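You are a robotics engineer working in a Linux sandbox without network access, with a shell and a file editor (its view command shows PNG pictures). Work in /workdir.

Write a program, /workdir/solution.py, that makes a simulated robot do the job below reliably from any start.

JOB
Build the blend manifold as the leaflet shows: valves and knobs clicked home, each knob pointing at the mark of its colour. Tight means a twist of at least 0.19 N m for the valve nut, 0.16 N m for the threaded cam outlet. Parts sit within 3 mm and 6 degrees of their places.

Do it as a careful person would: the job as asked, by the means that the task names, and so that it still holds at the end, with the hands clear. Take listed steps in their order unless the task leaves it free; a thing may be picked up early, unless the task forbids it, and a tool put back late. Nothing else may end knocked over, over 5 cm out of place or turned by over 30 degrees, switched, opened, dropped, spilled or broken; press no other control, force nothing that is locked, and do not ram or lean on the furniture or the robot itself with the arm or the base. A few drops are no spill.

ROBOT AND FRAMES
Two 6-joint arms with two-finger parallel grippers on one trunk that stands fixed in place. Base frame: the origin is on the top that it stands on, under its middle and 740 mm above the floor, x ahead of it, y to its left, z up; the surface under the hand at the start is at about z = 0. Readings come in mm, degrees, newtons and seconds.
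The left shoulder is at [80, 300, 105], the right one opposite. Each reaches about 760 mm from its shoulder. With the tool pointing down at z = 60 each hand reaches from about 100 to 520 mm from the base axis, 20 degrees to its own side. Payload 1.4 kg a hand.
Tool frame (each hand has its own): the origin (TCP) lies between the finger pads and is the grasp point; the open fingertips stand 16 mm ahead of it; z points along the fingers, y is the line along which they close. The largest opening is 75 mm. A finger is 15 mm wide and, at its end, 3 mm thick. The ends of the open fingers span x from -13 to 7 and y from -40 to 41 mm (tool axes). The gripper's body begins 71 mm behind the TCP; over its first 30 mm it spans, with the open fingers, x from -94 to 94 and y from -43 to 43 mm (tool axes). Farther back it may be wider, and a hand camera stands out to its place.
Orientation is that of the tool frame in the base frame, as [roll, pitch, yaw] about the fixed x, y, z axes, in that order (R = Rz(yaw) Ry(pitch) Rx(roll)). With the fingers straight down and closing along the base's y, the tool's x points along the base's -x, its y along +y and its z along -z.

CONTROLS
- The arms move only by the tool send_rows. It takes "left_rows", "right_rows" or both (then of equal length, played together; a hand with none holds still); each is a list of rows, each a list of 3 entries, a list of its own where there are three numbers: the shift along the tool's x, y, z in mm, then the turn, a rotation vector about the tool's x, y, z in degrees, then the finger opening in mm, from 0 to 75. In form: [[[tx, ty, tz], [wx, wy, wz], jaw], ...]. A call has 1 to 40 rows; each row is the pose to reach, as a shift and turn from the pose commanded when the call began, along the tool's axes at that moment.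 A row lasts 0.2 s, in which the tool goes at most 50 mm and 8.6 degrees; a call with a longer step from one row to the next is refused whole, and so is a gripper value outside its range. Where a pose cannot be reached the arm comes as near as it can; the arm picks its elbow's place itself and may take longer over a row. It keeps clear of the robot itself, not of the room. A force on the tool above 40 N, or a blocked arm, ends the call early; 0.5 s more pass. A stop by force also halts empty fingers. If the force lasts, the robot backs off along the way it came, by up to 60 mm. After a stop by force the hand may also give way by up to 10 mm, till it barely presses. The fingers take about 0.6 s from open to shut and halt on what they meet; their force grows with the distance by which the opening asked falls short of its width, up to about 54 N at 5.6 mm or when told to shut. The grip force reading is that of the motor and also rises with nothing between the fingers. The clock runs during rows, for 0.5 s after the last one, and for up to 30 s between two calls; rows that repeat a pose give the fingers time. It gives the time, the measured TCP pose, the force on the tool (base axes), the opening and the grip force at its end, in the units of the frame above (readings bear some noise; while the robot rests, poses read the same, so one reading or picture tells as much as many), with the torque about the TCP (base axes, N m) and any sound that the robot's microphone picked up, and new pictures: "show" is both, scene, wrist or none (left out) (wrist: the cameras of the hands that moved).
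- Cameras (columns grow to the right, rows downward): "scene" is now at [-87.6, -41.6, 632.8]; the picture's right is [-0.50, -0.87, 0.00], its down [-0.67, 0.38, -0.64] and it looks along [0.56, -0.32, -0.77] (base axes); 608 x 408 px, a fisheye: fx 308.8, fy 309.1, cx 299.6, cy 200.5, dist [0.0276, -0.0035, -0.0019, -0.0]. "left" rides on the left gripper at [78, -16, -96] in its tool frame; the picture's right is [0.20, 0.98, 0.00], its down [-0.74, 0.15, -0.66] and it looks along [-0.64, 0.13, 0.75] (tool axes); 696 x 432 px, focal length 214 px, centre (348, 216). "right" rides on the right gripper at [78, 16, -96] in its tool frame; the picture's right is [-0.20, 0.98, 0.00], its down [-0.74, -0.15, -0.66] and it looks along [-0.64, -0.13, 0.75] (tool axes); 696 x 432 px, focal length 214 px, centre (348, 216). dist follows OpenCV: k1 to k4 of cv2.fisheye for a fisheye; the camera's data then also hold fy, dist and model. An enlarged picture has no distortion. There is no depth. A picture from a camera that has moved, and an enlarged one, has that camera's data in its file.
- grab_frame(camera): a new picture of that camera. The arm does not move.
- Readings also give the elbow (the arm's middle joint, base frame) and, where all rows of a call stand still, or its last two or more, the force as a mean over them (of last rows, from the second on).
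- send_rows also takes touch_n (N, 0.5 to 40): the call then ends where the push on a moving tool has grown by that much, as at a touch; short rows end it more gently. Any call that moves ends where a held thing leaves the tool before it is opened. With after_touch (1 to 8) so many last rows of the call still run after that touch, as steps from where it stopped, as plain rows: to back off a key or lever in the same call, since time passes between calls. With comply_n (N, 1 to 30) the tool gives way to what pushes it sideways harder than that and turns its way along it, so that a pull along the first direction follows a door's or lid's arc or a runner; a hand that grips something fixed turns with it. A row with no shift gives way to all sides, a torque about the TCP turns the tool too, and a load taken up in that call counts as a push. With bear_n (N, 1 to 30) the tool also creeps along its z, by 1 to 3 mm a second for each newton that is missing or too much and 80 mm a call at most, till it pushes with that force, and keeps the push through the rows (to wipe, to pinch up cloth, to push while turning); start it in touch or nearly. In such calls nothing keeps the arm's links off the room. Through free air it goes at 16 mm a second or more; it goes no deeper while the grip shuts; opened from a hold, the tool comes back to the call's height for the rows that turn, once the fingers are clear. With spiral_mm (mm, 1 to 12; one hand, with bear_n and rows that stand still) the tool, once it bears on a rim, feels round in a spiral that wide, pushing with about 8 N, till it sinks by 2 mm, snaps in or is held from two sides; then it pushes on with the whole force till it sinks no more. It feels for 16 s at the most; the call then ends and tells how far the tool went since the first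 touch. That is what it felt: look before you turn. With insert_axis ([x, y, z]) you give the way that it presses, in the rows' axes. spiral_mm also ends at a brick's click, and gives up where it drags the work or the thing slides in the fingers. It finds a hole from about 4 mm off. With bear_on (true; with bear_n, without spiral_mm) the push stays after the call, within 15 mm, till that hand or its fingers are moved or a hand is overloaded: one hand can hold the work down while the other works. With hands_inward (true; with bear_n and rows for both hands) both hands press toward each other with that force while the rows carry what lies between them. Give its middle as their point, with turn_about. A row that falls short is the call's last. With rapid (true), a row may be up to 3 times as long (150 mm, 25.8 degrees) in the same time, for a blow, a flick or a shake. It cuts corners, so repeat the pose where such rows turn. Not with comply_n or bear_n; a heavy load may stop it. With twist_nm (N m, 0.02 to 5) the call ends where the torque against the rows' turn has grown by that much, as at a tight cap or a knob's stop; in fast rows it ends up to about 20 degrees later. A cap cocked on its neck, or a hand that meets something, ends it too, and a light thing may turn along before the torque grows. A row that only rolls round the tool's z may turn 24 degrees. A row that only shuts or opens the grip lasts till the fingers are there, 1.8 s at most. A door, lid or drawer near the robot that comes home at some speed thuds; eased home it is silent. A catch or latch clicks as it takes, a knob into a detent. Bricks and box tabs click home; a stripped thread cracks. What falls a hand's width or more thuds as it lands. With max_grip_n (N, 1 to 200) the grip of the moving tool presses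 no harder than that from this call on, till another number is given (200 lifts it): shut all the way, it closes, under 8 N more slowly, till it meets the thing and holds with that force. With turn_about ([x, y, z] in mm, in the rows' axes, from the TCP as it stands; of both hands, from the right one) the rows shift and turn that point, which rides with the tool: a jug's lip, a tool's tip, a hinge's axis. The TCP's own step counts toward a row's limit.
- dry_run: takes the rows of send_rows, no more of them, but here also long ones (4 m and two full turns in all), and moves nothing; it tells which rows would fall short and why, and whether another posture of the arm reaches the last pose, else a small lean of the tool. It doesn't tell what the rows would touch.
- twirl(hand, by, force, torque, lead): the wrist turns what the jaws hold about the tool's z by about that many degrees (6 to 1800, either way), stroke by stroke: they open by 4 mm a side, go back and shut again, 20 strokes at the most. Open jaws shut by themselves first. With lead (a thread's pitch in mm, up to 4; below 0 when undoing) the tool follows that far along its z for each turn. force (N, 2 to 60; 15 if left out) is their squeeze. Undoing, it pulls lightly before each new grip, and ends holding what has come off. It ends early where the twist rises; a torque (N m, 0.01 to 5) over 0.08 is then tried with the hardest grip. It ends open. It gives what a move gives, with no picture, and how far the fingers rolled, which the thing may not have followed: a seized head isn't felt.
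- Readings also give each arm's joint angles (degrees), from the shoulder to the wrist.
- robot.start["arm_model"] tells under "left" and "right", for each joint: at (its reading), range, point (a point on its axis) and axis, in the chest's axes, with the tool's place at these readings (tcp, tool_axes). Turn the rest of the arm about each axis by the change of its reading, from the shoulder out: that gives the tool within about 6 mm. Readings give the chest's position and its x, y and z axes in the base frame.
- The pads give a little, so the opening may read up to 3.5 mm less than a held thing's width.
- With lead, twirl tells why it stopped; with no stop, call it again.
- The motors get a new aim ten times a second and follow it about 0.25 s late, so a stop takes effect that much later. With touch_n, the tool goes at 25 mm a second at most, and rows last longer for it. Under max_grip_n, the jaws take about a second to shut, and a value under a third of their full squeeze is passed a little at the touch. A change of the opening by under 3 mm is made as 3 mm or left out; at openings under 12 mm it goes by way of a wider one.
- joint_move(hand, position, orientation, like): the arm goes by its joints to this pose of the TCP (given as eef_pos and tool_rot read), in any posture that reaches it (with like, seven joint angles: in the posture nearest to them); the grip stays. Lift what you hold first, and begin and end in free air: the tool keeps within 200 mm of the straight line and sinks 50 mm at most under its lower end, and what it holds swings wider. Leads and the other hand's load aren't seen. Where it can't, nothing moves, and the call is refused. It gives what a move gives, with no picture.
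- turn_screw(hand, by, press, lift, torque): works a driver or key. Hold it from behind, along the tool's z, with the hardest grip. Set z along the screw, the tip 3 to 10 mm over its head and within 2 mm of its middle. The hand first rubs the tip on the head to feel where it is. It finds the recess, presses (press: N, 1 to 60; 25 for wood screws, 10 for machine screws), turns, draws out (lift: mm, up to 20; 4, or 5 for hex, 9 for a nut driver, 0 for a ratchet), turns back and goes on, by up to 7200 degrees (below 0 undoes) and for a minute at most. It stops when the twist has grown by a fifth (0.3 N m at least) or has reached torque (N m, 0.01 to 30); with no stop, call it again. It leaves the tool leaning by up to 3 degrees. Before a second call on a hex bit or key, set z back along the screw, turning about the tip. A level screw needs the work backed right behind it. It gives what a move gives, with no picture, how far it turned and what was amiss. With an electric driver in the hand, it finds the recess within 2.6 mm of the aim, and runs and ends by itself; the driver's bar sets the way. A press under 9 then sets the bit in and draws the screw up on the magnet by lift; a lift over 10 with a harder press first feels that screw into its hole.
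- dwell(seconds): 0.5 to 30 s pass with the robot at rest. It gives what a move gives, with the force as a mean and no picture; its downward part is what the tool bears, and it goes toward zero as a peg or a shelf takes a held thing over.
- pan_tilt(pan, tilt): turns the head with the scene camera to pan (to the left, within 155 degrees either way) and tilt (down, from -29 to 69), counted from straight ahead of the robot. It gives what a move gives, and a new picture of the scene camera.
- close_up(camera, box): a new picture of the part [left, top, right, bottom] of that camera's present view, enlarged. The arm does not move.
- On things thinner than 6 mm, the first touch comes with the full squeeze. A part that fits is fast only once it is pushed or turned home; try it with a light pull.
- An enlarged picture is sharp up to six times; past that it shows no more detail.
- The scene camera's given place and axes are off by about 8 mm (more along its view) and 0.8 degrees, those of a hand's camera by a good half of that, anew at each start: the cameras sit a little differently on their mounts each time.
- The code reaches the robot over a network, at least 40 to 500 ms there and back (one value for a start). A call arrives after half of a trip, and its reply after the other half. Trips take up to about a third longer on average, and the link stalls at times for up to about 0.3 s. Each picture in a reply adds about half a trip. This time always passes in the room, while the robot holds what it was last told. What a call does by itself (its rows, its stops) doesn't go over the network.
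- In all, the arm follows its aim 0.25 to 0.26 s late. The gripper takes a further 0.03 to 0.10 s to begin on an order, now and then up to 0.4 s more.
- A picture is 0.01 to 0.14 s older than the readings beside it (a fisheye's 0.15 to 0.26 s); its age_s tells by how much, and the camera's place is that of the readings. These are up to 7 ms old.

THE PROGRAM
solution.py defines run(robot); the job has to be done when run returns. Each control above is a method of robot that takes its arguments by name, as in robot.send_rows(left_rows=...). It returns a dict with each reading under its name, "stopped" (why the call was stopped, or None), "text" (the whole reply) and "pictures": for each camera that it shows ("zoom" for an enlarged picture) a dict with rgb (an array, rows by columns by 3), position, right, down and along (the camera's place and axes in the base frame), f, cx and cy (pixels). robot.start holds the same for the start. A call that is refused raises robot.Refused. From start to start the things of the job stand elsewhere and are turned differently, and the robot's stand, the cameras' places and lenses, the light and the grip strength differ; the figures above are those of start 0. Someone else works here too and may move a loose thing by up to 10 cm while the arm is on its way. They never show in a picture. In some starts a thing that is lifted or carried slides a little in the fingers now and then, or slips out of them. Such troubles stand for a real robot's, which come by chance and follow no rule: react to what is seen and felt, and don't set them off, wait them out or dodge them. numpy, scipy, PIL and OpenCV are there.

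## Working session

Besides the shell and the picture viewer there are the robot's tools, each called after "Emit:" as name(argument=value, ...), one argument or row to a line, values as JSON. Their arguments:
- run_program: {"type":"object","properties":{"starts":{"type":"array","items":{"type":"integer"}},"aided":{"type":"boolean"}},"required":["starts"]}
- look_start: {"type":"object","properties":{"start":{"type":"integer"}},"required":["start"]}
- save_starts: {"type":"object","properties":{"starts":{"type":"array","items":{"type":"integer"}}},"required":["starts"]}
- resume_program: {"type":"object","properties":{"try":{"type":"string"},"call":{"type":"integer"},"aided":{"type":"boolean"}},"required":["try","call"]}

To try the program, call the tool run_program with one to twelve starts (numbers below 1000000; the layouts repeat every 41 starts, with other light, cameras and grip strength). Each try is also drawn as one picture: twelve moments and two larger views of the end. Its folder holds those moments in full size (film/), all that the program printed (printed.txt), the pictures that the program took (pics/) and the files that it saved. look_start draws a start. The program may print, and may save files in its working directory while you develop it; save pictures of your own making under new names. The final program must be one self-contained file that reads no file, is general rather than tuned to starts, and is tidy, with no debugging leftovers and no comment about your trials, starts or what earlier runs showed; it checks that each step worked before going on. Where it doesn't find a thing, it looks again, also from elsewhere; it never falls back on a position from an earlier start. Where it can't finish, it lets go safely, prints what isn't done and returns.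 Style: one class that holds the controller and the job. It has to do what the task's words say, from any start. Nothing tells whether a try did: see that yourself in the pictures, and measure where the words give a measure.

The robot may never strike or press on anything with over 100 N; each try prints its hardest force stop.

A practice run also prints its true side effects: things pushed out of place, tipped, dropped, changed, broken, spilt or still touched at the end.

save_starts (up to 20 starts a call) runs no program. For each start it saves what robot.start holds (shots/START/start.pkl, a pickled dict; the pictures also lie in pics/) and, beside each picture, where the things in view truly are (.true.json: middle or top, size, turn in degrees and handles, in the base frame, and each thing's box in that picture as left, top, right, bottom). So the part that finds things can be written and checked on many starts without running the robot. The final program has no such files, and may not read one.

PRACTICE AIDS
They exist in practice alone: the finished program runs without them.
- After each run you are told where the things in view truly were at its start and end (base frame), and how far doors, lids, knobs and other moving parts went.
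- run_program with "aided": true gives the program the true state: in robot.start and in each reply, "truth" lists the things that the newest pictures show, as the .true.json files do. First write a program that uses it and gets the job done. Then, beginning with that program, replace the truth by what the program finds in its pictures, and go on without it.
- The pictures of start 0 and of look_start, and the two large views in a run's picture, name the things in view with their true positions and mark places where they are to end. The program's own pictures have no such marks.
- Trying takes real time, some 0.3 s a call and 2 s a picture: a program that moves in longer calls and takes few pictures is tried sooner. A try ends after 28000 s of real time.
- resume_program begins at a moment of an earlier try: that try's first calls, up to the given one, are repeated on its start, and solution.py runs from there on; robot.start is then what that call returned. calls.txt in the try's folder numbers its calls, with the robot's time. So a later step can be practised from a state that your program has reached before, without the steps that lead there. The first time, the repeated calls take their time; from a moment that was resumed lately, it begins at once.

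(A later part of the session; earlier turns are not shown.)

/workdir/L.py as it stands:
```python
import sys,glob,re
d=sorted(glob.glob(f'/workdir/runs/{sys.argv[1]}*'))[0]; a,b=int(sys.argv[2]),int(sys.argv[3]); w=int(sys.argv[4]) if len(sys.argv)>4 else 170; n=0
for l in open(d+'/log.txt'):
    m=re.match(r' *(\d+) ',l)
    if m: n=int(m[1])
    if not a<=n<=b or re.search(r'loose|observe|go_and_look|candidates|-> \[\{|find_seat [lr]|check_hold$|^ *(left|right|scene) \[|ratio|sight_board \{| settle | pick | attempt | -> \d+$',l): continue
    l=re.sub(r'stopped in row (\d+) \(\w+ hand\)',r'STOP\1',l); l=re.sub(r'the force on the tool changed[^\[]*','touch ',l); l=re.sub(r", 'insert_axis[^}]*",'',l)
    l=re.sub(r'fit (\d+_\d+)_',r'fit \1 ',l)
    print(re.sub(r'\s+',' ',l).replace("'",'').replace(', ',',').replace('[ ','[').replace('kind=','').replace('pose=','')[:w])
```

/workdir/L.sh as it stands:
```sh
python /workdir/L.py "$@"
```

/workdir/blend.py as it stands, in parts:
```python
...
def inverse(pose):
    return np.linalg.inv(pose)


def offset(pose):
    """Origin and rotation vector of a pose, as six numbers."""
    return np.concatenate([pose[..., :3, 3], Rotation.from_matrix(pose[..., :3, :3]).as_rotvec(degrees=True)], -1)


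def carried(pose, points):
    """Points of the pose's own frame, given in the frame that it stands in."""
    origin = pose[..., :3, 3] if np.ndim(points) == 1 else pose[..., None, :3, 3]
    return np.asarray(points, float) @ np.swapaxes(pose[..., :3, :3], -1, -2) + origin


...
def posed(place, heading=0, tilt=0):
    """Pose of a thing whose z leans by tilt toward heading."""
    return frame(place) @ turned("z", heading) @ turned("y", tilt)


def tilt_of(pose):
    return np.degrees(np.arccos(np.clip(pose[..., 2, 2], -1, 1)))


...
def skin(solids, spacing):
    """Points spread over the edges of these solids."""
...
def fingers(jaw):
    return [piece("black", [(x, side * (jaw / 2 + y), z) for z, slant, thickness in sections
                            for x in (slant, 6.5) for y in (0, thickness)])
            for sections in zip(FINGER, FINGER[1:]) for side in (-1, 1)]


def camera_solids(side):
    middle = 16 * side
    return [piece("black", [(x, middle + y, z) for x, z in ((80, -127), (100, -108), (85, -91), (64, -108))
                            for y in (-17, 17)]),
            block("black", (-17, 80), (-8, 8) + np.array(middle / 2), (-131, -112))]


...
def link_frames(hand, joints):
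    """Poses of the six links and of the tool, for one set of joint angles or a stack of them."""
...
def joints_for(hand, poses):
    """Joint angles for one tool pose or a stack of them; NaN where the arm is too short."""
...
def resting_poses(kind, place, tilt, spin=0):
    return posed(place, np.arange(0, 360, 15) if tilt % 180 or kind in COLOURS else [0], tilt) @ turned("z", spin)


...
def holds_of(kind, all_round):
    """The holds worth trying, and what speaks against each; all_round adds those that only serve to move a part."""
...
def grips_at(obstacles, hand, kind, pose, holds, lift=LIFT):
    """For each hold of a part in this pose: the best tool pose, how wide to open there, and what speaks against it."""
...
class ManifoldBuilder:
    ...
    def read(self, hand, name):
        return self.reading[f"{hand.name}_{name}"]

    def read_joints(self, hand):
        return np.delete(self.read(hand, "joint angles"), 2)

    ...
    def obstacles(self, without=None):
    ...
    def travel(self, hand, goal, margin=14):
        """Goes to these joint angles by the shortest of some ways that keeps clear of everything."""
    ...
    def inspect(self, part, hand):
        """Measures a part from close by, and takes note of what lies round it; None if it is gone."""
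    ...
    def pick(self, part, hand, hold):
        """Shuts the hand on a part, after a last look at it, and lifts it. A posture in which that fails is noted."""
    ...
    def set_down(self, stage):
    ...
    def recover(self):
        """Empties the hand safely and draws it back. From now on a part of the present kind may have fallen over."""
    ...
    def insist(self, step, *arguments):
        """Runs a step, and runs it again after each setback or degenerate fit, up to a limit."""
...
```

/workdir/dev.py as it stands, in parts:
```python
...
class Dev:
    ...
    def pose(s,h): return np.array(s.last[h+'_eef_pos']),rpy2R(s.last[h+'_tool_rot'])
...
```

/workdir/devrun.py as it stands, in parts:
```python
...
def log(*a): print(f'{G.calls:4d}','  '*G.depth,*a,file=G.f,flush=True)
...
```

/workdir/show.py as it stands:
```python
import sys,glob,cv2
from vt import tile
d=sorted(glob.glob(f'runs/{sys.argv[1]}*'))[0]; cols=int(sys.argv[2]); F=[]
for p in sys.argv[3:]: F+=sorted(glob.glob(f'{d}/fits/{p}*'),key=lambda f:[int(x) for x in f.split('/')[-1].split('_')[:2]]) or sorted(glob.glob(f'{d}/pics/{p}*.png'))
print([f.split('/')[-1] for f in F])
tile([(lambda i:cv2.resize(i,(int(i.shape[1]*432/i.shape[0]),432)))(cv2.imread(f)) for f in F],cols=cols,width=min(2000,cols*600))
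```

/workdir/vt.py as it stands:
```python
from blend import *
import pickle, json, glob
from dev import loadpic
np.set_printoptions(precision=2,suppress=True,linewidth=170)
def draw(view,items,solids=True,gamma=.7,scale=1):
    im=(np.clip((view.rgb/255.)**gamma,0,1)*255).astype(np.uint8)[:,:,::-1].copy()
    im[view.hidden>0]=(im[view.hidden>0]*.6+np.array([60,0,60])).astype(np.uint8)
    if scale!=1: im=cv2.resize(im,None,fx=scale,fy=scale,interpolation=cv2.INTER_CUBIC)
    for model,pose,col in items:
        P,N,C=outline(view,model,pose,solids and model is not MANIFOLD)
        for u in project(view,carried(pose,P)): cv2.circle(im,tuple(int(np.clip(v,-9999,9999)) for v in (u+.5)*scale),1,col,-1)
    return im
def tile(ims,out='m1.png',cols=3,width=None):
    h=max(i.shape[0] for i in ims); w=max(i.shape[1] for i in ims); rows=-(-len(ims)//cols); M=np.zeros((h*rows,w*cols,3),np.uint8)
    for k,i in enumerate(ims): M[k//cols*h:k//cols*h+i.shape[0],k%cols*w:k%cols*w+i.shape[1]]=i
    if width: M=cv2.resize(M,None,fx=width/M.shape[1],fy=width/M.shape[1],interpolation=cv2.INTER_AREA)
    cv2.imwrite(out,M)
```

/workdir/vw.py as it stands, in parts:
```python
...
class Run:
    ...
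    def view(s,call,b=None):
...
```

```bash
cd /workdir && sh L.sh 058_start27 658 900 150 | cut -c1-150 | grep -v "sight_board\| \. [lr] " | head -70
```

```text
 658 recover 
 660 bring yellow 37.50 None 
 676 plan {yellow [218.5 -429.2 15.9] t90 h-139} 37.50 
 676 -> {hand=right hold=[2.5 -1.5 12.7] t105 h-180 stage=[130. -570. 18.] t42 h0 cost=12.37} 
 676 inspect {yellow [218.5 -429.2 15.9] t90 h-139} right 
 680 fit 0680_1 yellow match_part s0.55 n 72 [230.6 -431.3 10.4] t0 h174 d [-1.4 -0.2 0.9] [-0.1 -0.1 -6. ] 
 680 fit 0680_2 yellow match_part s0.59 n 76 [230.7 -432.1 10.4] t180 h172 d [-1.3 0.5 0.9] [0. -0. -6.9] 
 680 fit 0680_3 yellow match_part s0.95 n 121 [227. -435. 15.6] t92 h44 d [0.2 0. -0.4] [2.1 0. -1.3] 
 680 fit 0680_4 yellow match_part s0.80 n 103 [225.8 -436.4 15.8] t92 h-137 d [-1. -1.3 -0.2] [-0.1 2.9 0.6] 
 680 fit 0680_5 yellow match_part s0.50 n 65 [225. -436.6 16.4] t92 h-134 d [1.4 -0.7 0.4] [2.4 0.5 0.3] 
 680 fit 0680_6 yellow match_part s0.69 n 87 [226.9 -435. 15.5] t91 h44 d [3.4 0.9 -0.5] [-1.7 1.1 5. ] 
 680 fit 0680_7 yellow match_part s0.75 n 97 [227.1 -434.9 15.7] t94 h43 d [1.9 0.5 -0.3] [-0.3 -4.4 -2.1] 
 680 fit 0680_8 yellow match_part s0.61 n 79 [225.5 -436.3 15.8] t92 h-136 d [0.4 -0.8 -0.2] [-2. -1.2 0. ] 
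 680 -> {yellow [227. -435. 15.6] t92 h44} 
 680 plan {yellow [227. -435. 15.6] t92 h44} 37.50 
 680 -> {hand=right hold=[-1.6 1.5 12.4] t105 h-0 stage=[150. -660. 18.] t42 h0 cost=10.78} 
 682 last_look {yellow [227. -435. 15.6] t92 h44} right [{green [417.5 -498.7 9.7] t0 h93} {outlet [423.8 -84.4 13.9] t96 h-81}] 
 683 fit 0683_9 yellow last_look s0.91 n 116 [226.7 -436.8 16.1] t92 h44 d [0.4 0.1 0.4] [-0.5 0.4 -0.1] 
 683 -> [-0.2 -1.8 0.5] 
 688 fit 0688_10 yellow check_hold s0.86 n 76 [-11.5 -0. -5.8] t1 h-129 d [0.7 -1.5 -0.9] [-1.2 -0.8 0.7] 
 688 set_down [150. -660. 18.] t42 h0 
 690 fit 0690_11 yellow check_hold s0.97 n 83 [-11.6 -0.1 -6.2] t0 h-129 d [-0.2 -0.1 -0.1] [0.2 -0.1 0.2] 
 696 let_go right 53.00 
 698 -> {yellow [150. -660. 9.5] t0 h55} 
 698 plan {yellow [150. -660. 9.5] t0 h55} 37.50 
 698 -> {hand=right hold=[0.2 0. 12. ] t170 h-180 stage=None cost=0.58} 
 698 inspect {yellow [150. -660. 9.5] t0 h55} right 
 701 fit 0701_12 yellow match_part s0.99 n 133 [147.9 -660.6 10.9] t0 h57 d [0. 0.4 1.4] [0. 0.1 -2.7] 
 701 fit 0701_13 yellow match_part s0.77 n 106 [147.9 -660.7 9.1] t180 h57 d [0. 0.3 -0.4] [-0. 0. 3.4] 
 701 -> {yellow [147.9 -660.6 10.9] t0 h57} 
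 701 plan {yellow [147.9 -660.6 10.9] t0 h57} 37.50 
 701 -> {hand=right hold=[0.2 0. 12. ] t170 h-180 stage=None cost=0.58} 
 702 last_look {yellow [147.9 -660.6 10.9] t0 h57} right [{green [417.5 -498.7 9.7] t0 h93} {outlet [423.8 -84.4 13.9] t96 h-81}] 
 703 fit 0703_14 yellow last_look s0.98 n 128 [147. -660.7 10.5] t0 h57 d [-0.9 -0.1 -0.4] [0.1 0.2 -0.6] 
 703 -> [-0.9 -0.1 -0.4] 
 708 fit 0708_15 yellow check_hold s0.95 n 87 [2.8 -0.2 -13.3] t0 h180 d [0.6 -0.2 -0.2] [0.1 0.2 -0.5] 
 708 insert 37.50 
 709 lower_onto_seat 37.50 1.80 
 710 fit 0710_16 yellow check_hold s0.98 n 90 [2.6 -0.2 -13.3] t0 h179 d [-0.1 0. 0.1] [0. -0.1 -0.1] 
 711 fit 0711_17 man find_seat s0.88 n 198 [351.1 -256.1 -0.4] t0 h-0 d [0.3 -0.4 -0.4] [0.2 0.4 -0.1] 
 718 press right {} 
 721 -> True 
 721 -> True 
 721 let_go right 50.00 
 723 examine yellow 37.50 
 725 fit 0725_18 man find_seat s0.95 n 215 [351.1 -255.4 -0.1] t0 h-0 d [0.2 0.3 -0.1] [0.2 0.3 0.1] 
 726 fit 0726_19 yellow examine s0.90 n 118 [-0.2 37.7 90.2] t0 h180 d [-0.2 0.2 0.2] [0.4 0.2 -0.3] 
 726 fit 0726_20 yellow examine s0.90 n 118 [-0.3 37.7 90.3] t1 h180 d [-0.3 0.2 -5.7] [0.6 0.2 -0.3] 
 726 -> {yellow [350.7 -218. 90.2] t0 h180} 
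```

```bash
cd /workdir && echo "057_start27 699" > resume.txt
```

```text
(no output)
```

Emit:
resume_program(
  try="057_start27",
  call=699,
)

```text
start 27: the program ran to its end; ended at 1467 s after 82 calls; force stops 0; side effects: none; picture: runs/059_start27/film.png
truly, at the start (base frame, mm): check ball middle [430.0, 66.0, 8.0], turned -82.0 degrees; check ball middle [488.0, 0.0, 8.0], turned 19.0 degrees; check ball middle [480.0, 88.0, 8.0], turned -68.0 degrees; metering valve middle [278.0, 177.0, 14.0], turned 23.0 degrees; valve nut middle [210.0, -216.0, 9.0], turned 115.0 degrees; blue knob middle [463.0, -585.0, 10.0], turned 84.0 degrees; metering valve middle [417.0, 115.0, 14.0], turned -115.0 degrees; valve nut middle [309.0, -595.0, 9.0], turned 55.0 degrees; yellow knob middle [491.0, -442.0, 10.0], turned 80.0 degrees; metering valve middle [314.0, -37.0, 12.0], turned -46.0 degrees; valve nut middle [165.0, -326.0, 9.0], turned 48.0 degrees; green knob middle [418.0, -494.0, 10.0], turned -177.0 degrees; threaded cam outlet middle [422.0, -83.0, 14.0], turned 10.0 degrees; leaflet middle [654.0, -297.0, 133.0], turned -93.0 degrees; manifold parts board middle [250.0, 53.0, 9.0], turned -87.0 degrees
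truly, at the end (base frame, mm): valve nut middle [350.0, -142.0, 60.0], turned -165.0 degrees; blue knob middle [346.0, -142.0, 90.0], turned -90.0 degrees; metering valve middle [350.0, -142.0, 70.0], turned 125.0 degrees; valve nut middle [350.0, -217.0, 60.0], turned -105.0 degrees; yellow knob middle [345.0, -217.0, 90.0], turned -90.0 degrees; metering valve middle [350.0, -292.0, 70.0], turned 117.0 degrees; valve nut middle [350.0, -292.0, 60.0], turned -8.0 degrees; green knob middle [418.0, -494.0, 10.0], turned -177.0 degrees; threaded cam outlet middle [422.0, -83.0, 14.0], turned 10.0 degrees; leaflet middle [654.0, -297.0, 133.0], turned -93.0 degrees; manifold parts board middle [250.0, 53.0, 9.0], turned -87.0 degrees
```

```bash
cd /workdir && sh L.sh 059_start27 658 900 130 | cut -c1-130 | grep -v "sight_board\| \. [lr] \| plan \| inspect \| last_look {\|find_seat" | head -70
```

```text
 699 recover 
 701 bring yellow 37.50 None 
 717 -> {hand=right hold=[0. 0. 12.] t30 h-180 stage=[130. -570. 18.] t105 h0 cost=24.33} 
 721 fit 0721_1 yellow match_part s0.64 n 84 [176.4 -472. 10.7] t0 h-174 d [1.7 0.7 1.2] [0.1 0. 5.8] 
 721 fit 0721_2 yellow match_part s0.95 n 121 [176.8 -471.7 9.6] t180 h-161 d [-0.1 0. 0.1] [0.1 0.2 -3.7] 
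 721 fit 0721_3 yellow match_part s0.55 n 71 [181.1 -469.4 16.4] t93 h151 d [-0.9 -0.9 0.4] [2.2 2.8 -4.4] 
 721 fit 0721_4 yellow match_part s0.55 n 73 [181.2 -470.1 15.9] t88 h-30 d [-0.8 -1.6 -0.1] [1.6 -1.6 5.4] 
 721 fit 0721_5 yellow match_part s0.45 n 55 [183.2 -470.7 16. ] t81 h-39 d [-0.7 -0.1 -0. ] [-7.3 8.3 2.3] 
 721 fit 0721_6 yellow match_part s0.38 n 47 [183.9 -470.2 15.7] t97 h140 d [-0. 0.4 -0.3] [-5.3 -6.5 -2.7] 
 721 fit 0721_7 yellow match_part s0.48 n 61 [182.2 -469.9 16.4] t84 h-29 d [-1.2 -1.1 0.4] [-1.8 5.7 -2.4] 
 721 fit 0721_8 yellow match_part s0.48 n 64 [181.5 -469.2 16.5] t100 h150 d [-1.8 -0.4 0.5] [-4.5 -9.4 -2.6] 
 721 -> {yellow [176.8 -471.7 9.6] t180 h-161} 
 721 -> {hand=right hold=[0. 0. 12.] t30 h-180 stage=[190. -650. 18.] t105 h-135 cost=24.42} 
 723 fit 0723_9 yellow last_look s0.94 n 119 [177.7 -472. 9.8] t180 h-161 d [-0.4 -0.4 0.1] [-0.1 0.2 0.2] 
 723 -> [0.8 -0.2 0.1] 
 728 fit 0728_10 yellow check_hold s0.96 n 87 [6.3 0.1 9. ] t1 h-180 d [0.6 0.1 -0.8] [0.1 1.4 0. ] 
 728 set_down [190. -650. 18.] t105 h-135 
 730 fit 0730_11 yellow check_hold s0.97 n 88 [6.5 0. 8.9] t0 h180 d [0. -0. 0.1] [0. -0.2 -0. ] 
 735 let_go right 50.00 
 737 -> {yellow [190. -650. 16.] t90 h-135} 
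 737 -> {hand=right hold=[2.7 0. 12.6] t120 h-180 stage=[240. -630. 18.] t42 h0 cost=14.52} 
 740 fit 0740_12 yellow match_part s0.50 n 67 [187.4 -651.3 10. ] t0 h-140 d [0.3 1.5 0.5] [-0.1 -0. -4.5] 
 740 fit 0740_13 yellow match_part s0.52 n 67 [188.9 -650.1 10.4] t180 h-142 d [0.3 1.9 0.9] [-0.1 -0. 7. ] 
 740 fit 0740_14 yellow match_part s0.79 n 103 [192. -647.6 16.2] t94 h-135 d [0.2 0.2 0.2] [3. 1.8 0.3] 
 740 fit 0740_15 yellow match_part s0.61 n 79 [193.6 -646.1 16.6] t91 h45 d [1.8 1.7 0.6] [-0.9 0.5 0.5] 
 740 fit 0740_16 yellow match_part s0.41 n 53 [192.5 -646.7 16. ] t79 h101 d [-0.9 0.3 -0. ] [-11.9 -1.6 -6.6] 
 740 fit 0740_17 yellow match_part s0.37 n 48 [193.5 -647.5 16.6] t98 h-76 d [0.2 -0.4 0.6] [-8.1 -0.6 2. ] 
 740 fit 0740_18 yellow match_part s0.84 n 107 [192.6 -647.1 17. ] t93 h-135 d [0.8 0.7 1. ] [1.3 -2.9 5.3] 
 740 fit 0740_19 yellow match_part s0.65 n 85 [193.9 -645.9 16.8] t92 h45 d [2. 1.9 0.8] [-1.1 -1.9 -2.2] 
 740 -> {yellow [192.6 -647.1 17. ] t93 h-135} 
 740 -> {hand=right hold=[2.5 0. 12.7] t105 h-180 stage=[150. -700. 18.] t42 h-45 cost=12.85} 
 742 fit 0742_20 yellow last_look s0.68 n 64 [195.5 -646.3 18.3] t93 h-135 d [0.1 0.5 1.3] [-0. 0.1 0. ] 
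 742 -> [2.9 0.8 1.3] 
 747 fit 0747_21 yellow check_hold s0.60 n 62 [12.5 -0.2 -6. ] t3 h148 d [1. -0.2 -0.4] [-1.1 2.7 -1.6] 
 747 set_down [150. -700. 18.] t42 h-45 
 749 fit 0749_22 yellow check_hold s0.73 n 75 [12.4 -0.2 -6.6] t0 h147 d [0.2 0. 0.1] [-0. -0.1 -1.5] 
 752 let_go right 50.00 
 754 -> {yellow [150. -700. 9.5] t0 h85} 
 754 -> {hand=right hold=[0.2 0. 12. ] t170 h-180 stage=None cost=0.58} 
 757 fit 0757_23 yellow match_part s0.99 n 129 [148.2 -697.8 10.7] t0 h101 d [-0.3 0.2 1.2] [0.2 -0.1 -4.3] 
 757 fit 0757_24 yellow match_part s0.76 n 97 [148.1 -697.8 9.3] t180 h99 d [-0.4 0.2 -0.2] [-0. 0. 5.5] 
 757 fit 0757_25 yellow match_part s0.53 n 71 [145.9 -696.8 15.9] t103 h-25 d [0.1 -0.5 -0.1] [7.9 11.6 1.7] 
 757 fit 0757_26 yellow match_part s0.54 n 67 [145.1 -696. 16.2] t79 h151 d [-0.7 0.4 0.2] [8.1 -8.2 0.4] 
 757 fit 0757_27 yellow match_part s0.38 n 50 [146.8 -697.4 15.9] t95 h30 d [0.6 0.1 -0.1] [2.3 -4.2 1.8] 
 757 fit 0757_28 yellow match_part s0.39 n 50 [146.2 -697.4 15.8] t86 h-148 d [-0. 0.1 -0.2] [3.1 2.7 -3.8] 
 757 -> {yellow [148.2 -697.8 10.7] t0 h101} 
 757 -> {hand=right hold=[0.2 0. 12. ] t170 h-180 stage=None cost=0.58} 
 759 fit 0759_29 yellow last_look s0.96 n 125 [146.2 -697.7 10.2] t0 h100 d [0.5 0. -0.5] [0.2 0.1 -0.5] 
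 759 -> [-2. 0.1 -0.5] 
 764 fit 0764_30 yellow check_hold s0.99 n 89 [3. -0.2 -12.7] t0 h180 d [0.8 -0.2 0.5] [0. 0.4 -0.3] 
 764 insert 37.50 
 765 lower_onto_seat 37.50 1.80 
 766 fit 0766_31 yellow check_hold s1.00 n 90 [2.8 -0.2 -12.6] t0 h180 d [-0.1 -0. 0.1] [0. 0. -0.1] 
 773 press right {} 
 776 -> True 
 776 -> True 
 776 let_go right 50.00 
 778 examine yellow 37.50 
 781 fit 0781_34 yellow examine s0.93 n 118 [-0.1 37.5 90.2] t0 h180 d [-0.1 -0. 0.2] [-0.1 0.1 -0.4] 
 781 fit 0781_35 yellow examine s0.93 n 118 [-0.1 37.5 90.3] t0 h180 d [-0.1 -0. -5.7] [-0.1 0.1 -0.4] 
 781 -> {yellow [350.9 -218.2 90.2] t0 h179} 
```

```bash
cd /workdir && echo "057_start27 316" > resume.txt; cat > var.txt <<'E'
def tip(b,part,tilt,z):
    hand=b.hands[1]; part=b.inspect(part,hand)
    ob=b.obstacles(without=part); holds,dr=holds_of('nut',True)
    stages=[p for s in b.stages(ob,'nut',False) for p in resting_poses('nut',s[:3,3]*(1,1,0)+z*UP,tilt)[::3]]
    C=grips_at(ob,hand,'nut',part.pose,holds).costs+np.array([grips_at(ob,hand,'nut',s,holds).costs for s in stages])
    i,j=np.unravel_index(np.argmin(C),C.shape); log('TIP',C[i,j])
    b.pick(part,hand,holds[j]); return b.set_down(stages[i])
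b.kind='nut'; b.fallen.add('nut')
N=[p for p in b.loose if p.kind=='nut']; N.sort(key=lambda p:p.pose[1,3])
try:
    p=tip(b,N[0],80,22); p=tip(b,p,138,21)
    p=tip(b,min([q for q in b.loose if q.kind=='nut' and tilt_of(q.pose)<10],key=lambda p:p.pose[1,3]),80,22)
except Setback as e: log('PREP FAILED',e); b.recover()
log('=== STEP 6'); b.insist(b.attempt,6); log('=== STEP 7'); b.insist(b.attempt,7); log('=== STEP 8'); b.insist(b.attempt,8)
E
sh L.sh 057_start29 367 412 150 | cut -c1-150 | grep -v sight_board | head -60
```

```text
 367 fit 0367_113 other examine s0.98 n 118 [0.3 37.2 69.9] t1 h178 d [0.3 -0.3 -0.1] [-0.5 -0.4 -1.7] 
 367 -> {valve [294. -170. 69.9] t1 h178} 
 367 === STEP 5 (valve,-37.5) t 730.0 real 579 
 367 bring valve -37.50 None 
 367 plan {valve [94.3 189.2 11.5] t110 h50} -37.50 
 367 -> {hand=right hold=[6.3 -0. 11.9] t80 h-180 stage=[120. -650. 16.] t72 h180 cost=20.87} 
 367 inspect {valve [94.3 189.2 11.5] t110 h50} right 
 368 . r 21 [156.2 135.2 90.8] t34 r96 F [-1.2,-0.3,1.0] Tz 0.04 w 35.3 
 370 fit 0370_115 valve match_part s0.62 n 48 [91.8 191.3 13.8] t96 h46 d [0.6 -1.4 -0.2] [-0.9 6.2 0.4] 
 370 fit 0370_116 valve match_part s0.64 n 28 [85. 183.7 22.7] t0 h-4 d [-0.3 -1.1 0.2] [0. -0. -3.9] 
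 370 fit 0370_117 valve match_part s0.90 n 64 [91.8 191.7 12.9] t110 h51 d [-0.2 -1.1 1.4] [-5.4 0.4 1.1] 
 370 fit 0370_118 valve match_part s0.66 n 52 [92.3 190.9 15.9] t64 h34 d [1. -1. -0.1] [9.9 -8.2 -2.9] 
 370 -> {valve [91.8 191.7 12.9] t110 h51} 
 370 plan {valve [91.8 191.7 12.9] t110 h51} -37.50 
 370 -> {hand=right hold=[7.5 -0. 10.3] t70 h-180 stage=[130. -40. 16.] t72 h45 cost=21.45} 
 371 . r 10 [113.6 180.9 55.3] t29 r41 F [-2.2,-4.7,-0.6] Tz -0.05 w 26.3 [right hand out of reach,approached as far as the arm can: row 9 (row 9: the
 371 last_look {valve [91.8 191.7 12.9] t110 h51} right [{nut [177.9 -312.8 9.7] t0 h0} {blue [323.8 -547.1 9.7] t0 h-157} {yellow [249. -439.9 9.1] t
 372 fit 0372_119 valve last_look s0.98 n 56 [91.6 191.9 13.5] t110 h51 d [0.2 -1.2 0.6] [-0.3 -0.1 -0.1] 
 372 -> [-0.2 0.2 0.7] 
 373 . r 3 [113.6 180.9 55.3] t29 r41 F [-1.4,-4.3,-0.4] Tz -0.05 w 26.3 [right hand out of reach,approached as far as the arm can: row 1 (row 1: the 
 374 . r 3 [113.6 180.9 55.3] t29 r41 F [-1.8,-3.5,-0.7] Tz -0.01 w 26.3 [right hand out of reach,approached as far as the arm can: row 1 (row 1: the 
 375 . r 3 [113.6 180.9 55.3] t29 r41 F [-1.0,-3.7,0.4] Tz 0.0 w 26.3 [right hand out of reach,approached as far as the arm can: row 1 (row 1: the arm
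 376 . r 3 [113.6 180.9 55.3] t29 r41 F [-1.2,-3.4,-0.2] Tz -0.03 w 26.3 [right hand out of reach,approached as far as the arm can: row 1 (row 1: the 
 377 . r 3 [113.6 180.9 55.3] t29 r41 F [-0.8,-3.9,0.1] Tz 0.0 w 26.3 [right hand out of reach,approached as far as the arm can: row 1 (row 1: the arm
 377 SETBACK the hand does not get to its place 
 377 Setback: the hand does not get to its place. 
 377 recover 
 378 . r 3 [113.7 181.3 55.8] t29 r41 F [-1.7,-2.7,0.0] Tz -0.01 w 26.3 
 379 . r 4 [123.7 167.7 84.6] t29 r39 F [0.3,0.5,-1.4] Tz 0.0 w 26.3 
 379 examine valve -37.50 
 380 . r 14 [295.7 -173.6 123.2] t21 r32 F [-0.2,-0.5,-0.1] Tz -0.01 w 26.3 
 381 fit 0381_120 man find_seat s0.92 n 211 [294. -208.4 -0.5] t0 h-0 d [0.4 -1.3 -0.5] [-0. 0.3 -0.1] 
 382 bring valve -37.50 None 
 383 . r 7 [252.4 -161.2 203.1] t15 r2 F [1.6,0.8,0.5] Tz 0.0 w 26.3 
 384 . r 23 [-71.8 -488.1 200.3] t15 r2 F [-0.8,-2.0,1.9] Tz -0.03 w 26.3 
 385 . r 9 [-275.1 -581.1 181.2] t19 r2 F [-0.4,-0.4,0.3] Tz -0.02 w 26.3 
 399 plan {valve [94.2 189.3 11.4] t111 h50} -37.50 
 399 -> {hand=right hold=[6.3 -0. 11.9] t80 h-180 stage=[110. 110. 16.] t72 h0 cost=23.75} 
 399 inspect {valve [94.2 189.3 11.4] t111 h50} right 
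 400 . r 20 [210.6 -478. 196.8] t15 r2 F [-0.9,2.1,-0.9] Tz -0.01 w 26.3 
 401 . r 27 [94.6 133.2 72.1] t24 r91 F [-0.9,-2.9,-0.6] Tz 0.01 w 26.3 
 403 fit 0403_121 valve match_part s0.95 n 63 [91.5 191.6 13.8] t111 h51 d [0.7 -2.5 -0.2] [8.9 20.6 0.4] 
 403 fit 0403_122 valve match_part s0.94 n 64 [91.9 191.8 12.7] t110 h50 d [-0.6 0.3 1.2] [-4.7 0.2 -2.6] 
 403 fit 0403_123 valve match_part s0.47 n 40 [90.9 190.9 16.2] t78 h49 d [-1.1 -0.3 0.2] [-4. 5.5 -0.2] 
 403 -> {valve [91.9 191.8 12.7] t110 h50} 
 403 plan {valve [91.9 191.8 12.7] t110 h50} -37.50 
 403 -> {hand=right hold=[6.3 -0. 11.9] t80 h-180 stage=[160. -660. 16.] t72 h180 cost=21.85} 
 404 . r 10 [111.5 183.2 61.8] t31 r34 F [-2.5,-5.6,-0.9] Tz -0.05 w 26.3 [right hand out of reach,approached as far as the arm can: row 9 (row 9: the
 404 last_look {valve [91.9 191.8 12.7] t110 h50} right [{nut [104.1 -505.2 8. ] t0 h0} {outlet [419.9 166. 14.2] t97 h11} {nut [177.9 -312.8 9.7] t0 
 405 fit 0405_124 valve last_look s0.95 n 63 [93.6 192.5 13. ] t110 h51 d [-0.6 -0.4 0.3] [-0.6 0.1 -0.2] 
 405 -> [1.7 0.7 0.3] 
 406 . r 4 [111.3 182.3 60.1] t31 r34 F [1.1,1.6,0.5] Tz 0.01 w 26.3 [right hand out of reach,approached as far as the arm can: row 1 (row 1: the arm 
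 407 . r 3 [111.3 182.3 60.1] t31 r34 F [1.0,2.1,0.7] Tz -0.02 w 26.3 [right hand out of reach,approached as far as the arm can: row 1 (row 1: the arm
 408 . r 3 [111.2 182.1 59.7] t31 r34 F [-0.2,1.7,1.0] Tz -0.01 w 26.3 [right hand out of reach,approached as far as the arm can: row 1 (row 1: the ar
 409 . r 3 [111.2 182.1 59.7] t31 r34 F [1.0,2.0,-0.1] Tz -0.01 w 26.3 [right hand out of reach,approached as far as the arm can: row 1 (row 1: the ar
 410 . r 3 [111.2 182.1 59.7] t31 r34 F [0.1,0.8,1.1] Tz -0.01 w 26.3 [right hand out of reach,approached as far as the arm can: row 1 (row 1: the arm
 410 SETBACK the hand does not get to its place 
 410 Setback: the hand does not get to its place. 
 410 recover 
 411 . r 3 [111.2 182.1 59.7] t31 r34 F [-0.5,0.9,0.3] Tz -0.01 w 26.3 
```

Emit:
resume_program(
  try="057_start27",
  call=316,
)

```text
start 27: the program crashed; ended at 604 s after 23 calls; force stops 0; side effects: none; picture: runs/060_start27/film.png
truly, at the start (base frame, mm): check ball middle [430.0, 66.0, 8.0], turned -82.0 degrees; check ball middle [488.0, 0.0, 8.0], turned 19.0 degrees; check ball middle [480.0, 88.0, 8.0], turned -68.0 degrees; metering valve middle [278.0, 177.0, 14.0], turned 23.0 degrees; valve nut middle [210.0, -216.0, 9.0], turned 115.0 degrees; blue knob middle [463.0, -585.0, 10.0], turned 84.0 degrees; metering valve middle [417.0, 115.0, 14.0], turned -115.0 degrees; valve nut middle [309.0, -595.0, 9.0], turned 55.0 degrees; yellow knob middle [491.0, -442.0, 10.0], turned 80.0 degrees; metering valve middle [314.0, -37.0, 12.0], turned -46.0 degrees; valve nut middle [165.0, -326.0, 9.0], turned 48.0 degrees; green knob middle [418.0, -494.0, 10.0], turned -177.0 degrees; threaded cam outlet middle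 [422.0, -83.0, 14.0], turned 10.0 degrees; leaflet middle [654.0, -297.0, 133.0], turned -93.0 degrees; manifold parts board middle [250.0, 53.0, 9.0], turned -87.0 degrees
truly, at the end (base frame, mm): check ball middle [349.0, -143.0, 34.0], turned -157.0 degrees; check ball middle [349.0, -293.0, 34.0], turned -37.0 degrees; check ball middle [349.0, -217.0, 34.0], turned 20.0 degrees; metering valve middle [350.0, -217.0, 70.0], turned 116.0 degrees; valve nut middle [210.0, -216.0, 9.0], turned 115.0 degrees; blue knob middle [463.0, -585.0, 10.0], turned 84.0 degrees; metering valve middle [350.0, -142.0, 70.0], turned 125.0 degrees; valve nut middle [228.0, -551.0, 9.0], turned 5.0 degrees; yellow knob middle [491.0, -442.0, 10.0], turned 80.0 degrees; metering valve middle [350.0, -292.0, 70.0], turned 117.0 degrees; valve nut middle [165.0, -326.0, 9.0], turned 48.0 degrees; green knob middle [418.0, -494.0, 10.0], turned -177.0 degrees; threaded cam outlet middle [422.0, -83.0, 14.0], turned 10.0 degrees
Traceback (most recent call last):
  File "solution.py", line 5, in run
    b=start(robot); blend.print=log; exec(open('/workdir/var.txt').read(),globals(),locals())
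                                     ~~~~^^^^^^^^^^^^^^^^^^^^^^^^^^^^^^^^^^^^^^^^^^^^^^^^^^^^
  File "<string>", line 11, in <module>
  File "<string>", line 5, in tip
AttributeError: 'NoneType' object has no attribute 'pose'
```

```bash
cd /workdir && sh L.sh 060_start27 316 1900 130 | cut -c1-130 | grep -E "===|TIP|PREP|etback|SETBACK|-> \{|set_down|screw" | head -70
```

```text
 319 -> {nut [309.9 -596.2 9.7] t0 h0} 
 319 TIP 2.612244897959182 
 327 set_down [200. -570. 22.] t80 h45 
 336 -> {nut [200. -570. 21.] t90 h45} 
```

```bash
cd /workdir && grep -h "out of reach" runs/05*/log.txt runs/04[3-9]*/log.txt | sed 's/.*\(right\|left\) hand out/\1/' | cut -c1-200 | sed 's/[0-9]\+/N/g' | sort | uniq -c; grep -c "out of reach" runs/05*/log.txt | grep -v ":0"; sh L.sh 057_start29 412 520 150 | cut -c1-150 | grep -E "plan|-> \{hand|etback|drag|out of reach" | uniq -w6 | head -40
```

```text
     12 left of reach, approached as far as the arm can: row N (row N: the arm would meet']
      1 right of reach, approached as far as the arm can: row N (row N: joint N at its en']
      1 right of reach, approached as far as the arm can: row N (row N: the arm can't tak"]
      2 right of reach, approached as far as the arm can: row N (row N: the arm would m']
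     23 right of reach, approached as far as the arm can: row N (row N: the arm would mee']
runs/050_start23/log.txt:1
runs/050_start42/log.txt:1
runs/057_start14/log.txt:1
runs/057_start29/log.txt:30
 415 plan {valve [91.9 191.8 12.7] t110 h50} -37.50 
 415 -> {hand=right hold=[7.5 -0. 10.3] t70 h-180 stage=[120. -30. 16.] t72 h45 cost=23.61} 
 418 plan {valve [93.3 191.2 12.5] t110 h51} -37.50 
 418 -> {hand=right hold=[7.5 -0. 10.3] t70 h-180 stage=[130. -40. 16.] t72 h45 cost=22.28} 
 419 . r 11 [106.7 185.2 62.8] t14 r39 F [0.8,2.8,0.8] Tz -0.01 w 35.3 [right hand out of reach,approached as far as the arm can: row 10 (row 10: the 
 421 . r 3 [106. 186.3 62.5] t14 r39 F [-0.8,-5.6,-0.7] Tz -0.01 w 35.3 [right hand out of reach,approached as far as the arm can: row 1 (row 1: the a
 422 . r 3 [106. 186.3 62.5] t14 r39 F [-0.6,-4.6,0.0] Tz 0.02 w 35.3 [right hand out of reach,approached as far as the arm can: row 1 (row 1: the arm
 423 . r 3 [106.1 186.6 62.9] t14 r39 F [0.0,-3.8,-0.7] Tz -0.03 w 35.3 [right hand out of reach,approached as far as the arm can: row 1 (row 1: the a
 424 . r 3 [106.1 186.6 62.9] t14 r39 F [-0.7,-3.5,-1.0] Tz -0.07 w 35.3 [right hand out of reach,approached as far as the arm can: row 1 (row 1: the 
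 425 . r 3 [106.1 186.6 62.9] t14 r39 F [-1.2,-3.2,-0.4] Tz -0.04 w 35.3 [right hand out of reach,approached as far as the arm can: row 1 (row 1: the 
 425 Setback: the hand does not get to its place. 
 447 plan {valve [94.2 189.3 11.4] t110 h51} -37.50 
 447 -> {hand=left hold=[4.6 -0. 13. ] t90 h-180 stage=[110. 100. 16.] t72 h-90 cost=26.30} 
 451 plan {valve [92.5 191.2 12.2] t109 h51} -37.50 
 451 -> {hand=left hold=[4.6 -0. 13. ] t90 h-180 stage=[110. 110. 16.] t72 h-90 cost=26.56} 
 452 . l 7 [111.1 188. 59.6] t24 r68 F [2.0,0.5,0.0] Tz -0.06 w 26.3 [left hand out of reach,approached as far as the arm can: row 6 (row 6: the arm w
 454 . l 3 [106.1 191.1 49. ] t24 r69 F [1.6,-0.8,0.5] Tz -0.02 w 26.3 [left hand out of reach,approached as far as the arm can: row 2 (row 2: the arm
 455 . l 2 [106.1 191.1 49. ] t24 r69 F [1.6,-0.5,0.3] Tz 0.0 w 26.3 [left hand out of reach,approached as far as the arm can: row 1 (row 1: the arm w
 456 . l 2 [106.1 191.1 49. ] t24 r69 F [0.9,-0.2,0.0] Tz 0.02 w 26.3 [left hand out of reach,approached as far as the arm can: row 1 (row 1: the arm 
 457 . l 2 [106.1 191.1 49. ] t24 r69 F [1.4,0.0,-0.8] Tz 0.01 w 26.3 [left hand out of reach,approached as far as the arm can: row 1 (row 1: the arm 
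 458 . l 2 [106.1 191.1 49. ] t24 r69 F [1.2,-0.4,0.1] Tz -0.01 w 26.3 [left hand out of reach,approached as far as the arm can: row 1 (row 1: the arm
 458 Setback: the hand does not get to its place. 
 467 plan {valve [92.5 191.2 12.2] t109 h51} -37.50 
 467 -> {hand=left hold=[4.6 -0. 13. ] t90 h-180 stage=[110. 110. 16.] t72 h-90 cost=27.64} 
 473 plan {valve [94. 190.4 12.8] t110 h51} -37.50 
 473 -> {hand=left hold=[5.3 -0. 13.9] t100 h-180 stage=[110. 110. 16.] t72 h-90 cost=25.60} 
 476 . l 3 [111.1 190.3 54.1] t32 r60 F [0.0,-0.5,-0.3] Tz -0.01 w 26.3 [left hand out of reach,approached as far as the arm can: row 1 (row 1: the ar
 477 . l 3 [111.1 190.3 54.1] t32 r60 F [-0.2,-1.0,-0.2] Tz -0.02 w 26.3 [left hand out of reach,approached as far as the arm can: row 1 (row 1: the a
 478 . l 3 [111.1 190.3 54.1] t32 r60 F [0.4,-0.3,0.7] Tz -0.02 w 26.3 [left hand out of reach,approached as far as the arm can: row 1 (row 1: the arm
 479 . l 3 [111.1 190.3 54.1] t32 r60 F [-0.6,0.3,-0.7] Tz -0.02 w 26.3 [left hand out of reach,approached as far as the arm can: row 1 (row 1: the ar
 480 . l 3 [111.1 190.3 54.1] t32 r60 F [0.0,0.7,-0.6] Tz -0.06 w 26.3 [left hand out of reach,approached as far as the arm can: row 1 (row 1: the arm
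 480 Setback: the hand does not get to its place. 
 504 plan {valve [94.3 189.3 11.5] t111 h50} -37.50 
 504 -> {hand=left hold=[4.6 -0. 13. ] t90 h-180 stage=[110. 110. 16.] t72 h-90 cost=28.97} 
 508 plan {valve [92.5 191. 12.1] t109 h50} -37.50 
 508 -> {hand=left hold=[4.6 -0. 13. ] t90 h-180 stage=[110. 110. 16.] t72 h-90 cost=27.41} 
 513 . l 9 {touch_n: 7} [104.1 191.7 25.4] t35 r72 F [0.6,-0.2,0.7] Tz -0.01 w 26.3 [left hand out of reach,approached as far as the arm can: row 8 (r
```

```bash
cd /workdir && python show.py 057_start29 3 0370_117 0372_119 0405_124; ls runs/057_start29 runs/057_start29/film | head -50 | tr '\n' ' '
```

```text
['0370_117_valve.jpg', '0372_119_valve.jpg', '0405_124_valve.jpg']
runs/057_start29: calls.txt film film.png fits log.txt pics printed.txt solution.py state_0_94.pkl state_10_862.pkl state_11_890.pkl state_12_917.pkl state_13_1091.pkl state_1_118.pkl state_2_146.pkl state_3_171.pkl state_4_258.pkl state_5_367.pkl state_6_555.pkl state_7_650.pkl state_8_742.pkl state_9_833.pkl  runs/057_start29/film: 00_0s.png 01_154s.png 02_462s.png 03_653s.png 04_852s.png 05_866s.png 06_976s.png 07_1042s.png 08_1423s.png 09_1753s.png 10_2046s.png 11_2182s.png 
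```

View /workdir/m1.png

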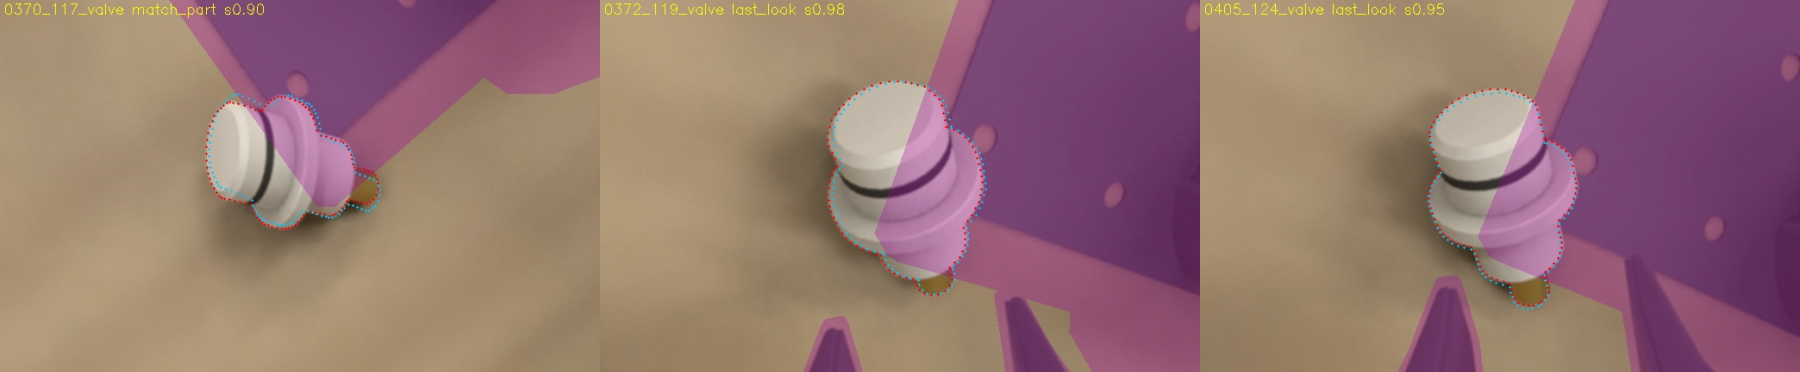

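```bash
cd /workdir && cat > t71.py <<'E'
from vw import *
R=Run('057_start29')
for call in (372,405,420,453,475,510):
    if call not in R.pics: print('no',call); continue
    b,h,v=R.view(call); fr=link_frames(Record(side=h.side,base=h.root),b.read_joints(h)); T=fr[-1]
    for name,solids in (('fingers',fingers(b.read(h,'width'))),('palm',PALM),('camera',camera_solids(h.side))):
        p=carried(T,skin(solids,3))
        plate=np.linalg.norm(np.maximum(abs(p-(60,300,2.5))-(38,101,2.5),0),axis=1); cyl=np.linalg.norm(p[:,:2]-(60,300),axis=1); i=np.argmin(cyl)
        print(call,h.name,name,'plate',plate.min().round(),'axis',cyl.min().round(),'z',p[i,2].round(),end=' | ')
    print(b.read_joints(h).round())
E
python t71.py; grep -m1 -A3 "would meet" runs/057_start29/printed.txt | head
```

```text
372 right fingers plate 41.0 axis 95.0 z 58.0 | 372 right palm plate 117.0 axis 113.0 z 144.0 | 372 right camera plate 169.0 axis 159.0 z 167.0 | [73. 43. 66. 53. 64. 41.]
405 right fingers plate 44.0 axis 94.0 z 63.0 | 405 right palm plate 120.0 axis 106.0 z 145.0 | 405 right camera plate 173.0 axis 152.0 z 169.0 | [72. 58. 39. 76. 58. 34.]
420 right fingers plate 47.0 axis 79.0 z 132.0 | 420 right palm plate 124.0 axis 82.0 z 148.0 | 420 right camera plate 170.0 axis 122.0 z 182.0 | [78. 57. 36. 78. 77. 39.]
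453 left fingers plate 35.0 axis 92.0 z 101.0 | 453 left palm plate 112.0 axis 89.0 z 120.0 | 453 left camera plate 162.0 axis 139.0 z 157.0 | [ 28. -17. 142.  71.  76.  68.]
475 left fingers plate 28.0 axis 87.0 z 89.0 | 475 left palm plate 97.0 axis 84.0 z 109.0 | 475 left camera plate 151.0 axis 135.0 z 146.0 | [ 19. -12. 144.  70.  71.  60.]
510 left fingers plate 32.0 axis 114.0 z 56.0 | 510 left palm plate 107.0 axis 116.0 z 112.0 | 510 left camera plate 156.0 axis 174.0 z 136.0 | [ 35.   0. 135.  74.  78.  73.]
```

```bash
cd /workdir && cat > t71.py <<'E'
from vw import *
R=Run('057_start29')
for call in (372,405,420,453,475,510,516):
    if call not in R.pics: print('no',call); continue
    b,h,v=R.view(call); fr=link_frames(Record(side=h.side,base=h.root),b.read_joints(h)); T=fr[-1]; out=[]
    for pt in ((0,0,0),(-20,0,-20),(-40,0,-40),(-44,0,-80),(-44,0,-120)):
        p=carried(T,np.array(pt,float)); out.append(f'{np.linalg.norm(p[:2]-(60,300)):.0f}@{p[2]:.0f}')
    print(call,h.name,out,'axis',T[:3,2].round(2),'x',T[:3,0].round(2))
E
python t71.py; sh L.sh 057_start29 508 518 170 | cut -c1-170
cat > var.txt <<'E'
def tip(b,part,tilt,z):
    hand=b.hands[1]; part=b.inspect(part,hand)
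    ob=b.obstacles(without=part); holds,dr=holds_of('nut',True)
    stages=[p for s in b.stages(ob,'nut',False) for p in resting_poses('nut',s[:3,3]*(1,1,0)+z*UP,tilt)[::3]]
    C=grips_at(ob,hand,'nut',part.pose,holds).costs+np.array([grips_at(ob,hand,'nut',s,holds).costs for s in stages])
    i,j=np.unravel_index(np.argmin(C),C.shape); log('TIP',C[i,j])
    b.pick(part,hand,holds[j]); return b.set_down(stages[i])
b.kind='nut'; b.fallen.add('nut')
N=[p for p in b.loose if p.kind=='nut']; N.sort(key=lambda p:p.pose[1,3])
try:
    tip(b,N[0],80,22)
    tip(b,min([q for q in b.loose if q.kind=='nut' and tilt_of(q.pose)<10],key=lambda p:p.pose[1,3]),88,21)
except Setback as e: log('PREP FAILED',e); b.recover()
h=b.hands[1]; b.travel(h,joints_for(h,posed((220,-450,120))@DOWNWARD))
for x,y in ((60,-430),(100,-430),(100,-410),(130,-400),(130,-300),(160,-300),(190,-300),(100,-190),(100,-170),(60,-170)):
    out=[]
    for yaw in (0,90,180,270):
        zs=(90,70,55,45,35,25,18); rows=offset(inverse(h.aim)@np.array([posed((x,y,z),yaw)@DOWNWARD for z in zs]))
        t=robot.dry_run(right_rows=[[r[:3].tolist(),r[3:].tolist(),26] for r in rows])['text']; out.append(t[:260])
    log('DRY',x,y,out)
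log('=== STEP 6'); b.insist(b.attempt,6); log('=== STEP 7'); b.insist(b.attempt,7); log('=== STEP 8'); b.insist(b.attempt,8)
E
```

```text
372 right ['117@64', '124@81', '135@97', '157@131', '178@165'] axis [-0.3  0.4 -0.8] x [-0.8 -0.6  0. ]
405 right ['115@70', '119@83', '128@96', '149@129', '171@163'] axis [-0.5  0.3 -0.8] x [-0.7 -0.7  0.2]
420 right ['109@70', '110@89', '115@108', '127@146', '139@185'] axis [-0.2  0.2 -1. ] x [-0.8 -0.6  0. ]
453 left ['127@55', '125@67', '127@80', '136@116', '145@153'] axis [-0.3 -0.1 -0.9] x [-0.7 -0.7  0.3]
475 left ['122@47', '119@56', '121@64', '131@98', '144@133'] axis [-0.4 -0.2 -0.9] x [-0.6 -0.7  0.5]
510 left ['138@45', '138@56', '143@67', '160@100', '178@134'] axis [-0.5  0.1 -0.9] x [-0.7 -0.7  0.3]
516 left ['137@47', '138@58', '144@69', '162@102', '180@137'] axis [-0.5  0.1 -0.9] x [-0.7 -0.7  0.3]
 508 fit 0508_145 valve match_part s0.54 n 54 [93. 191.4 14.3] t91 h47 d [0.8 -1.2 0.3] [-2. 0.6 3. ] 
 508 fit 0508_146 valve match_part s0.75 n 70 [92.5 191. 12.1] t109 h50 d [0.7 0.5 0.6] [-5.2 -0.7 0.4] 
 508 fit 0508_147 valve match_part s0.48 n 43 [93.7 191.6 16.6] t79 h46 d [1.4 -0.3 0.6] [-1.1 7.3 1.8] 
 508 -> {valve [92.5 191. 12.1] t109 h50} 
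 508 plan {valve [92.5 191. 12.1] t109 h50} -37.50 
 508 -> {hand=left hold=[4.6 -0. 13. ] t90 h-180 stage=[110. 110. 16.] t72 h-90 cost=27.41} 
 509 . l 13 [113.4 177.2 52.4] t35 r73 F [1.0,-0.8,-0.1] Tz 0.0 w 26.3 
 509 last_look {valve [92.5 191. 12.1] t109 h50} left [{nut [104.1 -505.2 8. ] t0 h0} {outlet [419.8 166. 14.3] t98 h11} {nut [177.9 -312.8 9.7] t0 h0} {blue [323.9 -547.
 510 fit 0510_148 valve last_look s0.91 n 59 [92.8 191. 12.3] t109 h51 d [-0.7 1. 0.2] [-0.1 0.2 -0. ] 
 510 -> [0.3 -0. 0.1] 
 511 . l 3 [106.5 187.3 37.9] t35 r72 F [-1.0,-0.5,0.5] Tz 0.04 w 26.3 
 512 . l 2 [107.3 187. 35.8] t35 r72 F [-0.9,-0.2,1.0] Tz 0.05 w 26.3 
 513 . l 9 {touch_n: 7} [104.1 191.7 25.4] t35 r72 F [0.6,-0.2,0.7] Tz -0.01 w 26.3 [left hand out of reach,approached as far as the arm can: row 8 (row 8: the arm would 
 514 . l 3 {max_grip_n: 200} [104.2 192.1 25.2] t36 r72 F [-2.6,-0.1,0.3] Tz 0.05 w 15.8 
 515 . l 5 [117.2 180.2 54.4] t35 r72 F [0.1,0.3,-1.7] Tz -0.02 w 15.8 
 516 fit 0516_149 valve check_hold s0.72 n 33 [16.9 -0.3 -3.3] t1 h180 d [-0.2 -0.3 1.3] [-0.3 -0.5 -0. ] 
 516 set_down [110. 110. 16.] t72 h-90 
 517 . l 25 [123.7 111.2 68.5] t23 r-28 F [0.7,-0.6,0.1] Tz 0.03 w 15.8 
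 518 fit 0518_150 valve check_hold s0.47 n 35 [17. -0.4 -3. ] t0 h180 d [0.1 -0.1 0.2] [0.6 -0.4 -0. ] 
```

Emit:
resume_program(
  try="057_start27",
  call=316,
)

```text
start 27: the program ran to its end; ended at 1171 s after 357 calls; force stops 0; side effects: none; picture: runs/061_start27/film.png
truly, at the start (base frame, mm): check ball middle [430.0, 66.0, 8.0], turned -82.0 degrees; check ball middle [488.0, 0.0, 8.0], turned 19.0 degrees; check ball middle [480.0, 88.0, 8.0], turned -68.0 degrees; metering valve middle [278.0, 177.0, 14.0], turned 23.0 degrees; valve nut middle [210.0, -216.0, 9.0], turned 115.0 degrees; blue knob middle [463.0, -585.0, 10.0], turned 84.0 degrees; metering valve middle [417.0, 115.0, 14.0], turned -115.0 degrees; valve nut middle [309.0, -595.0, 9.0], turned 55.0 degrees; yellow knob middle [491.0, -442.0, 10.0], turned 80.0 degrees; metering valve middle [314.0, -37.0, 12.0], turned -46.0 degrees; valve nut middle [165.0, -326.0, 9.0], turned 48.0 degrees; green knob middle [418.0, -494.0, 10.0], turned -177.0 degrees; threaded cam outlet middle [422.0, -83.0, 14.0], turned 10.0 degrees; leaflet middle [654.0, -297.0, 133.0], turned -93.0 degrees; manifold parts board middle [250.0, 53.0, 9.0], turned -87.0 degrees
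truly, at the end (base frame, mm): metering valve middle [350.0, -217.0, 70.0], turned 116.0 degrees; valve nut middle [350.0, -142.0, 60.0], turned -167.0 degrees; blue knob middle [463.0, -585.0, 10.0], turned 84.0 degrees; metering valve middle [350.0, -142.0, 70.0], turned 125.0 degrees; valve nut middle [350.0, -292.0, 60.0], turned -52.0 degrees; yellow knob middle [491.0, -442.0, 10.0], turned 80.0 degrees; metering valve middle [350.0, -292.0, 70.0], turned 117.0 degrees; valve nut middle [350.0, -217.0, 60.0], turned 20.0 degrees; green knob middle [418.0, -494.0, 10.0], turned -177.0 degrees; threaded cam outlet middle [422.0, -83.0, 14.0], turned 10.0 degrees; leaflet middle [654.0, -297.0, 133.0], turned -93.0 degrees
```

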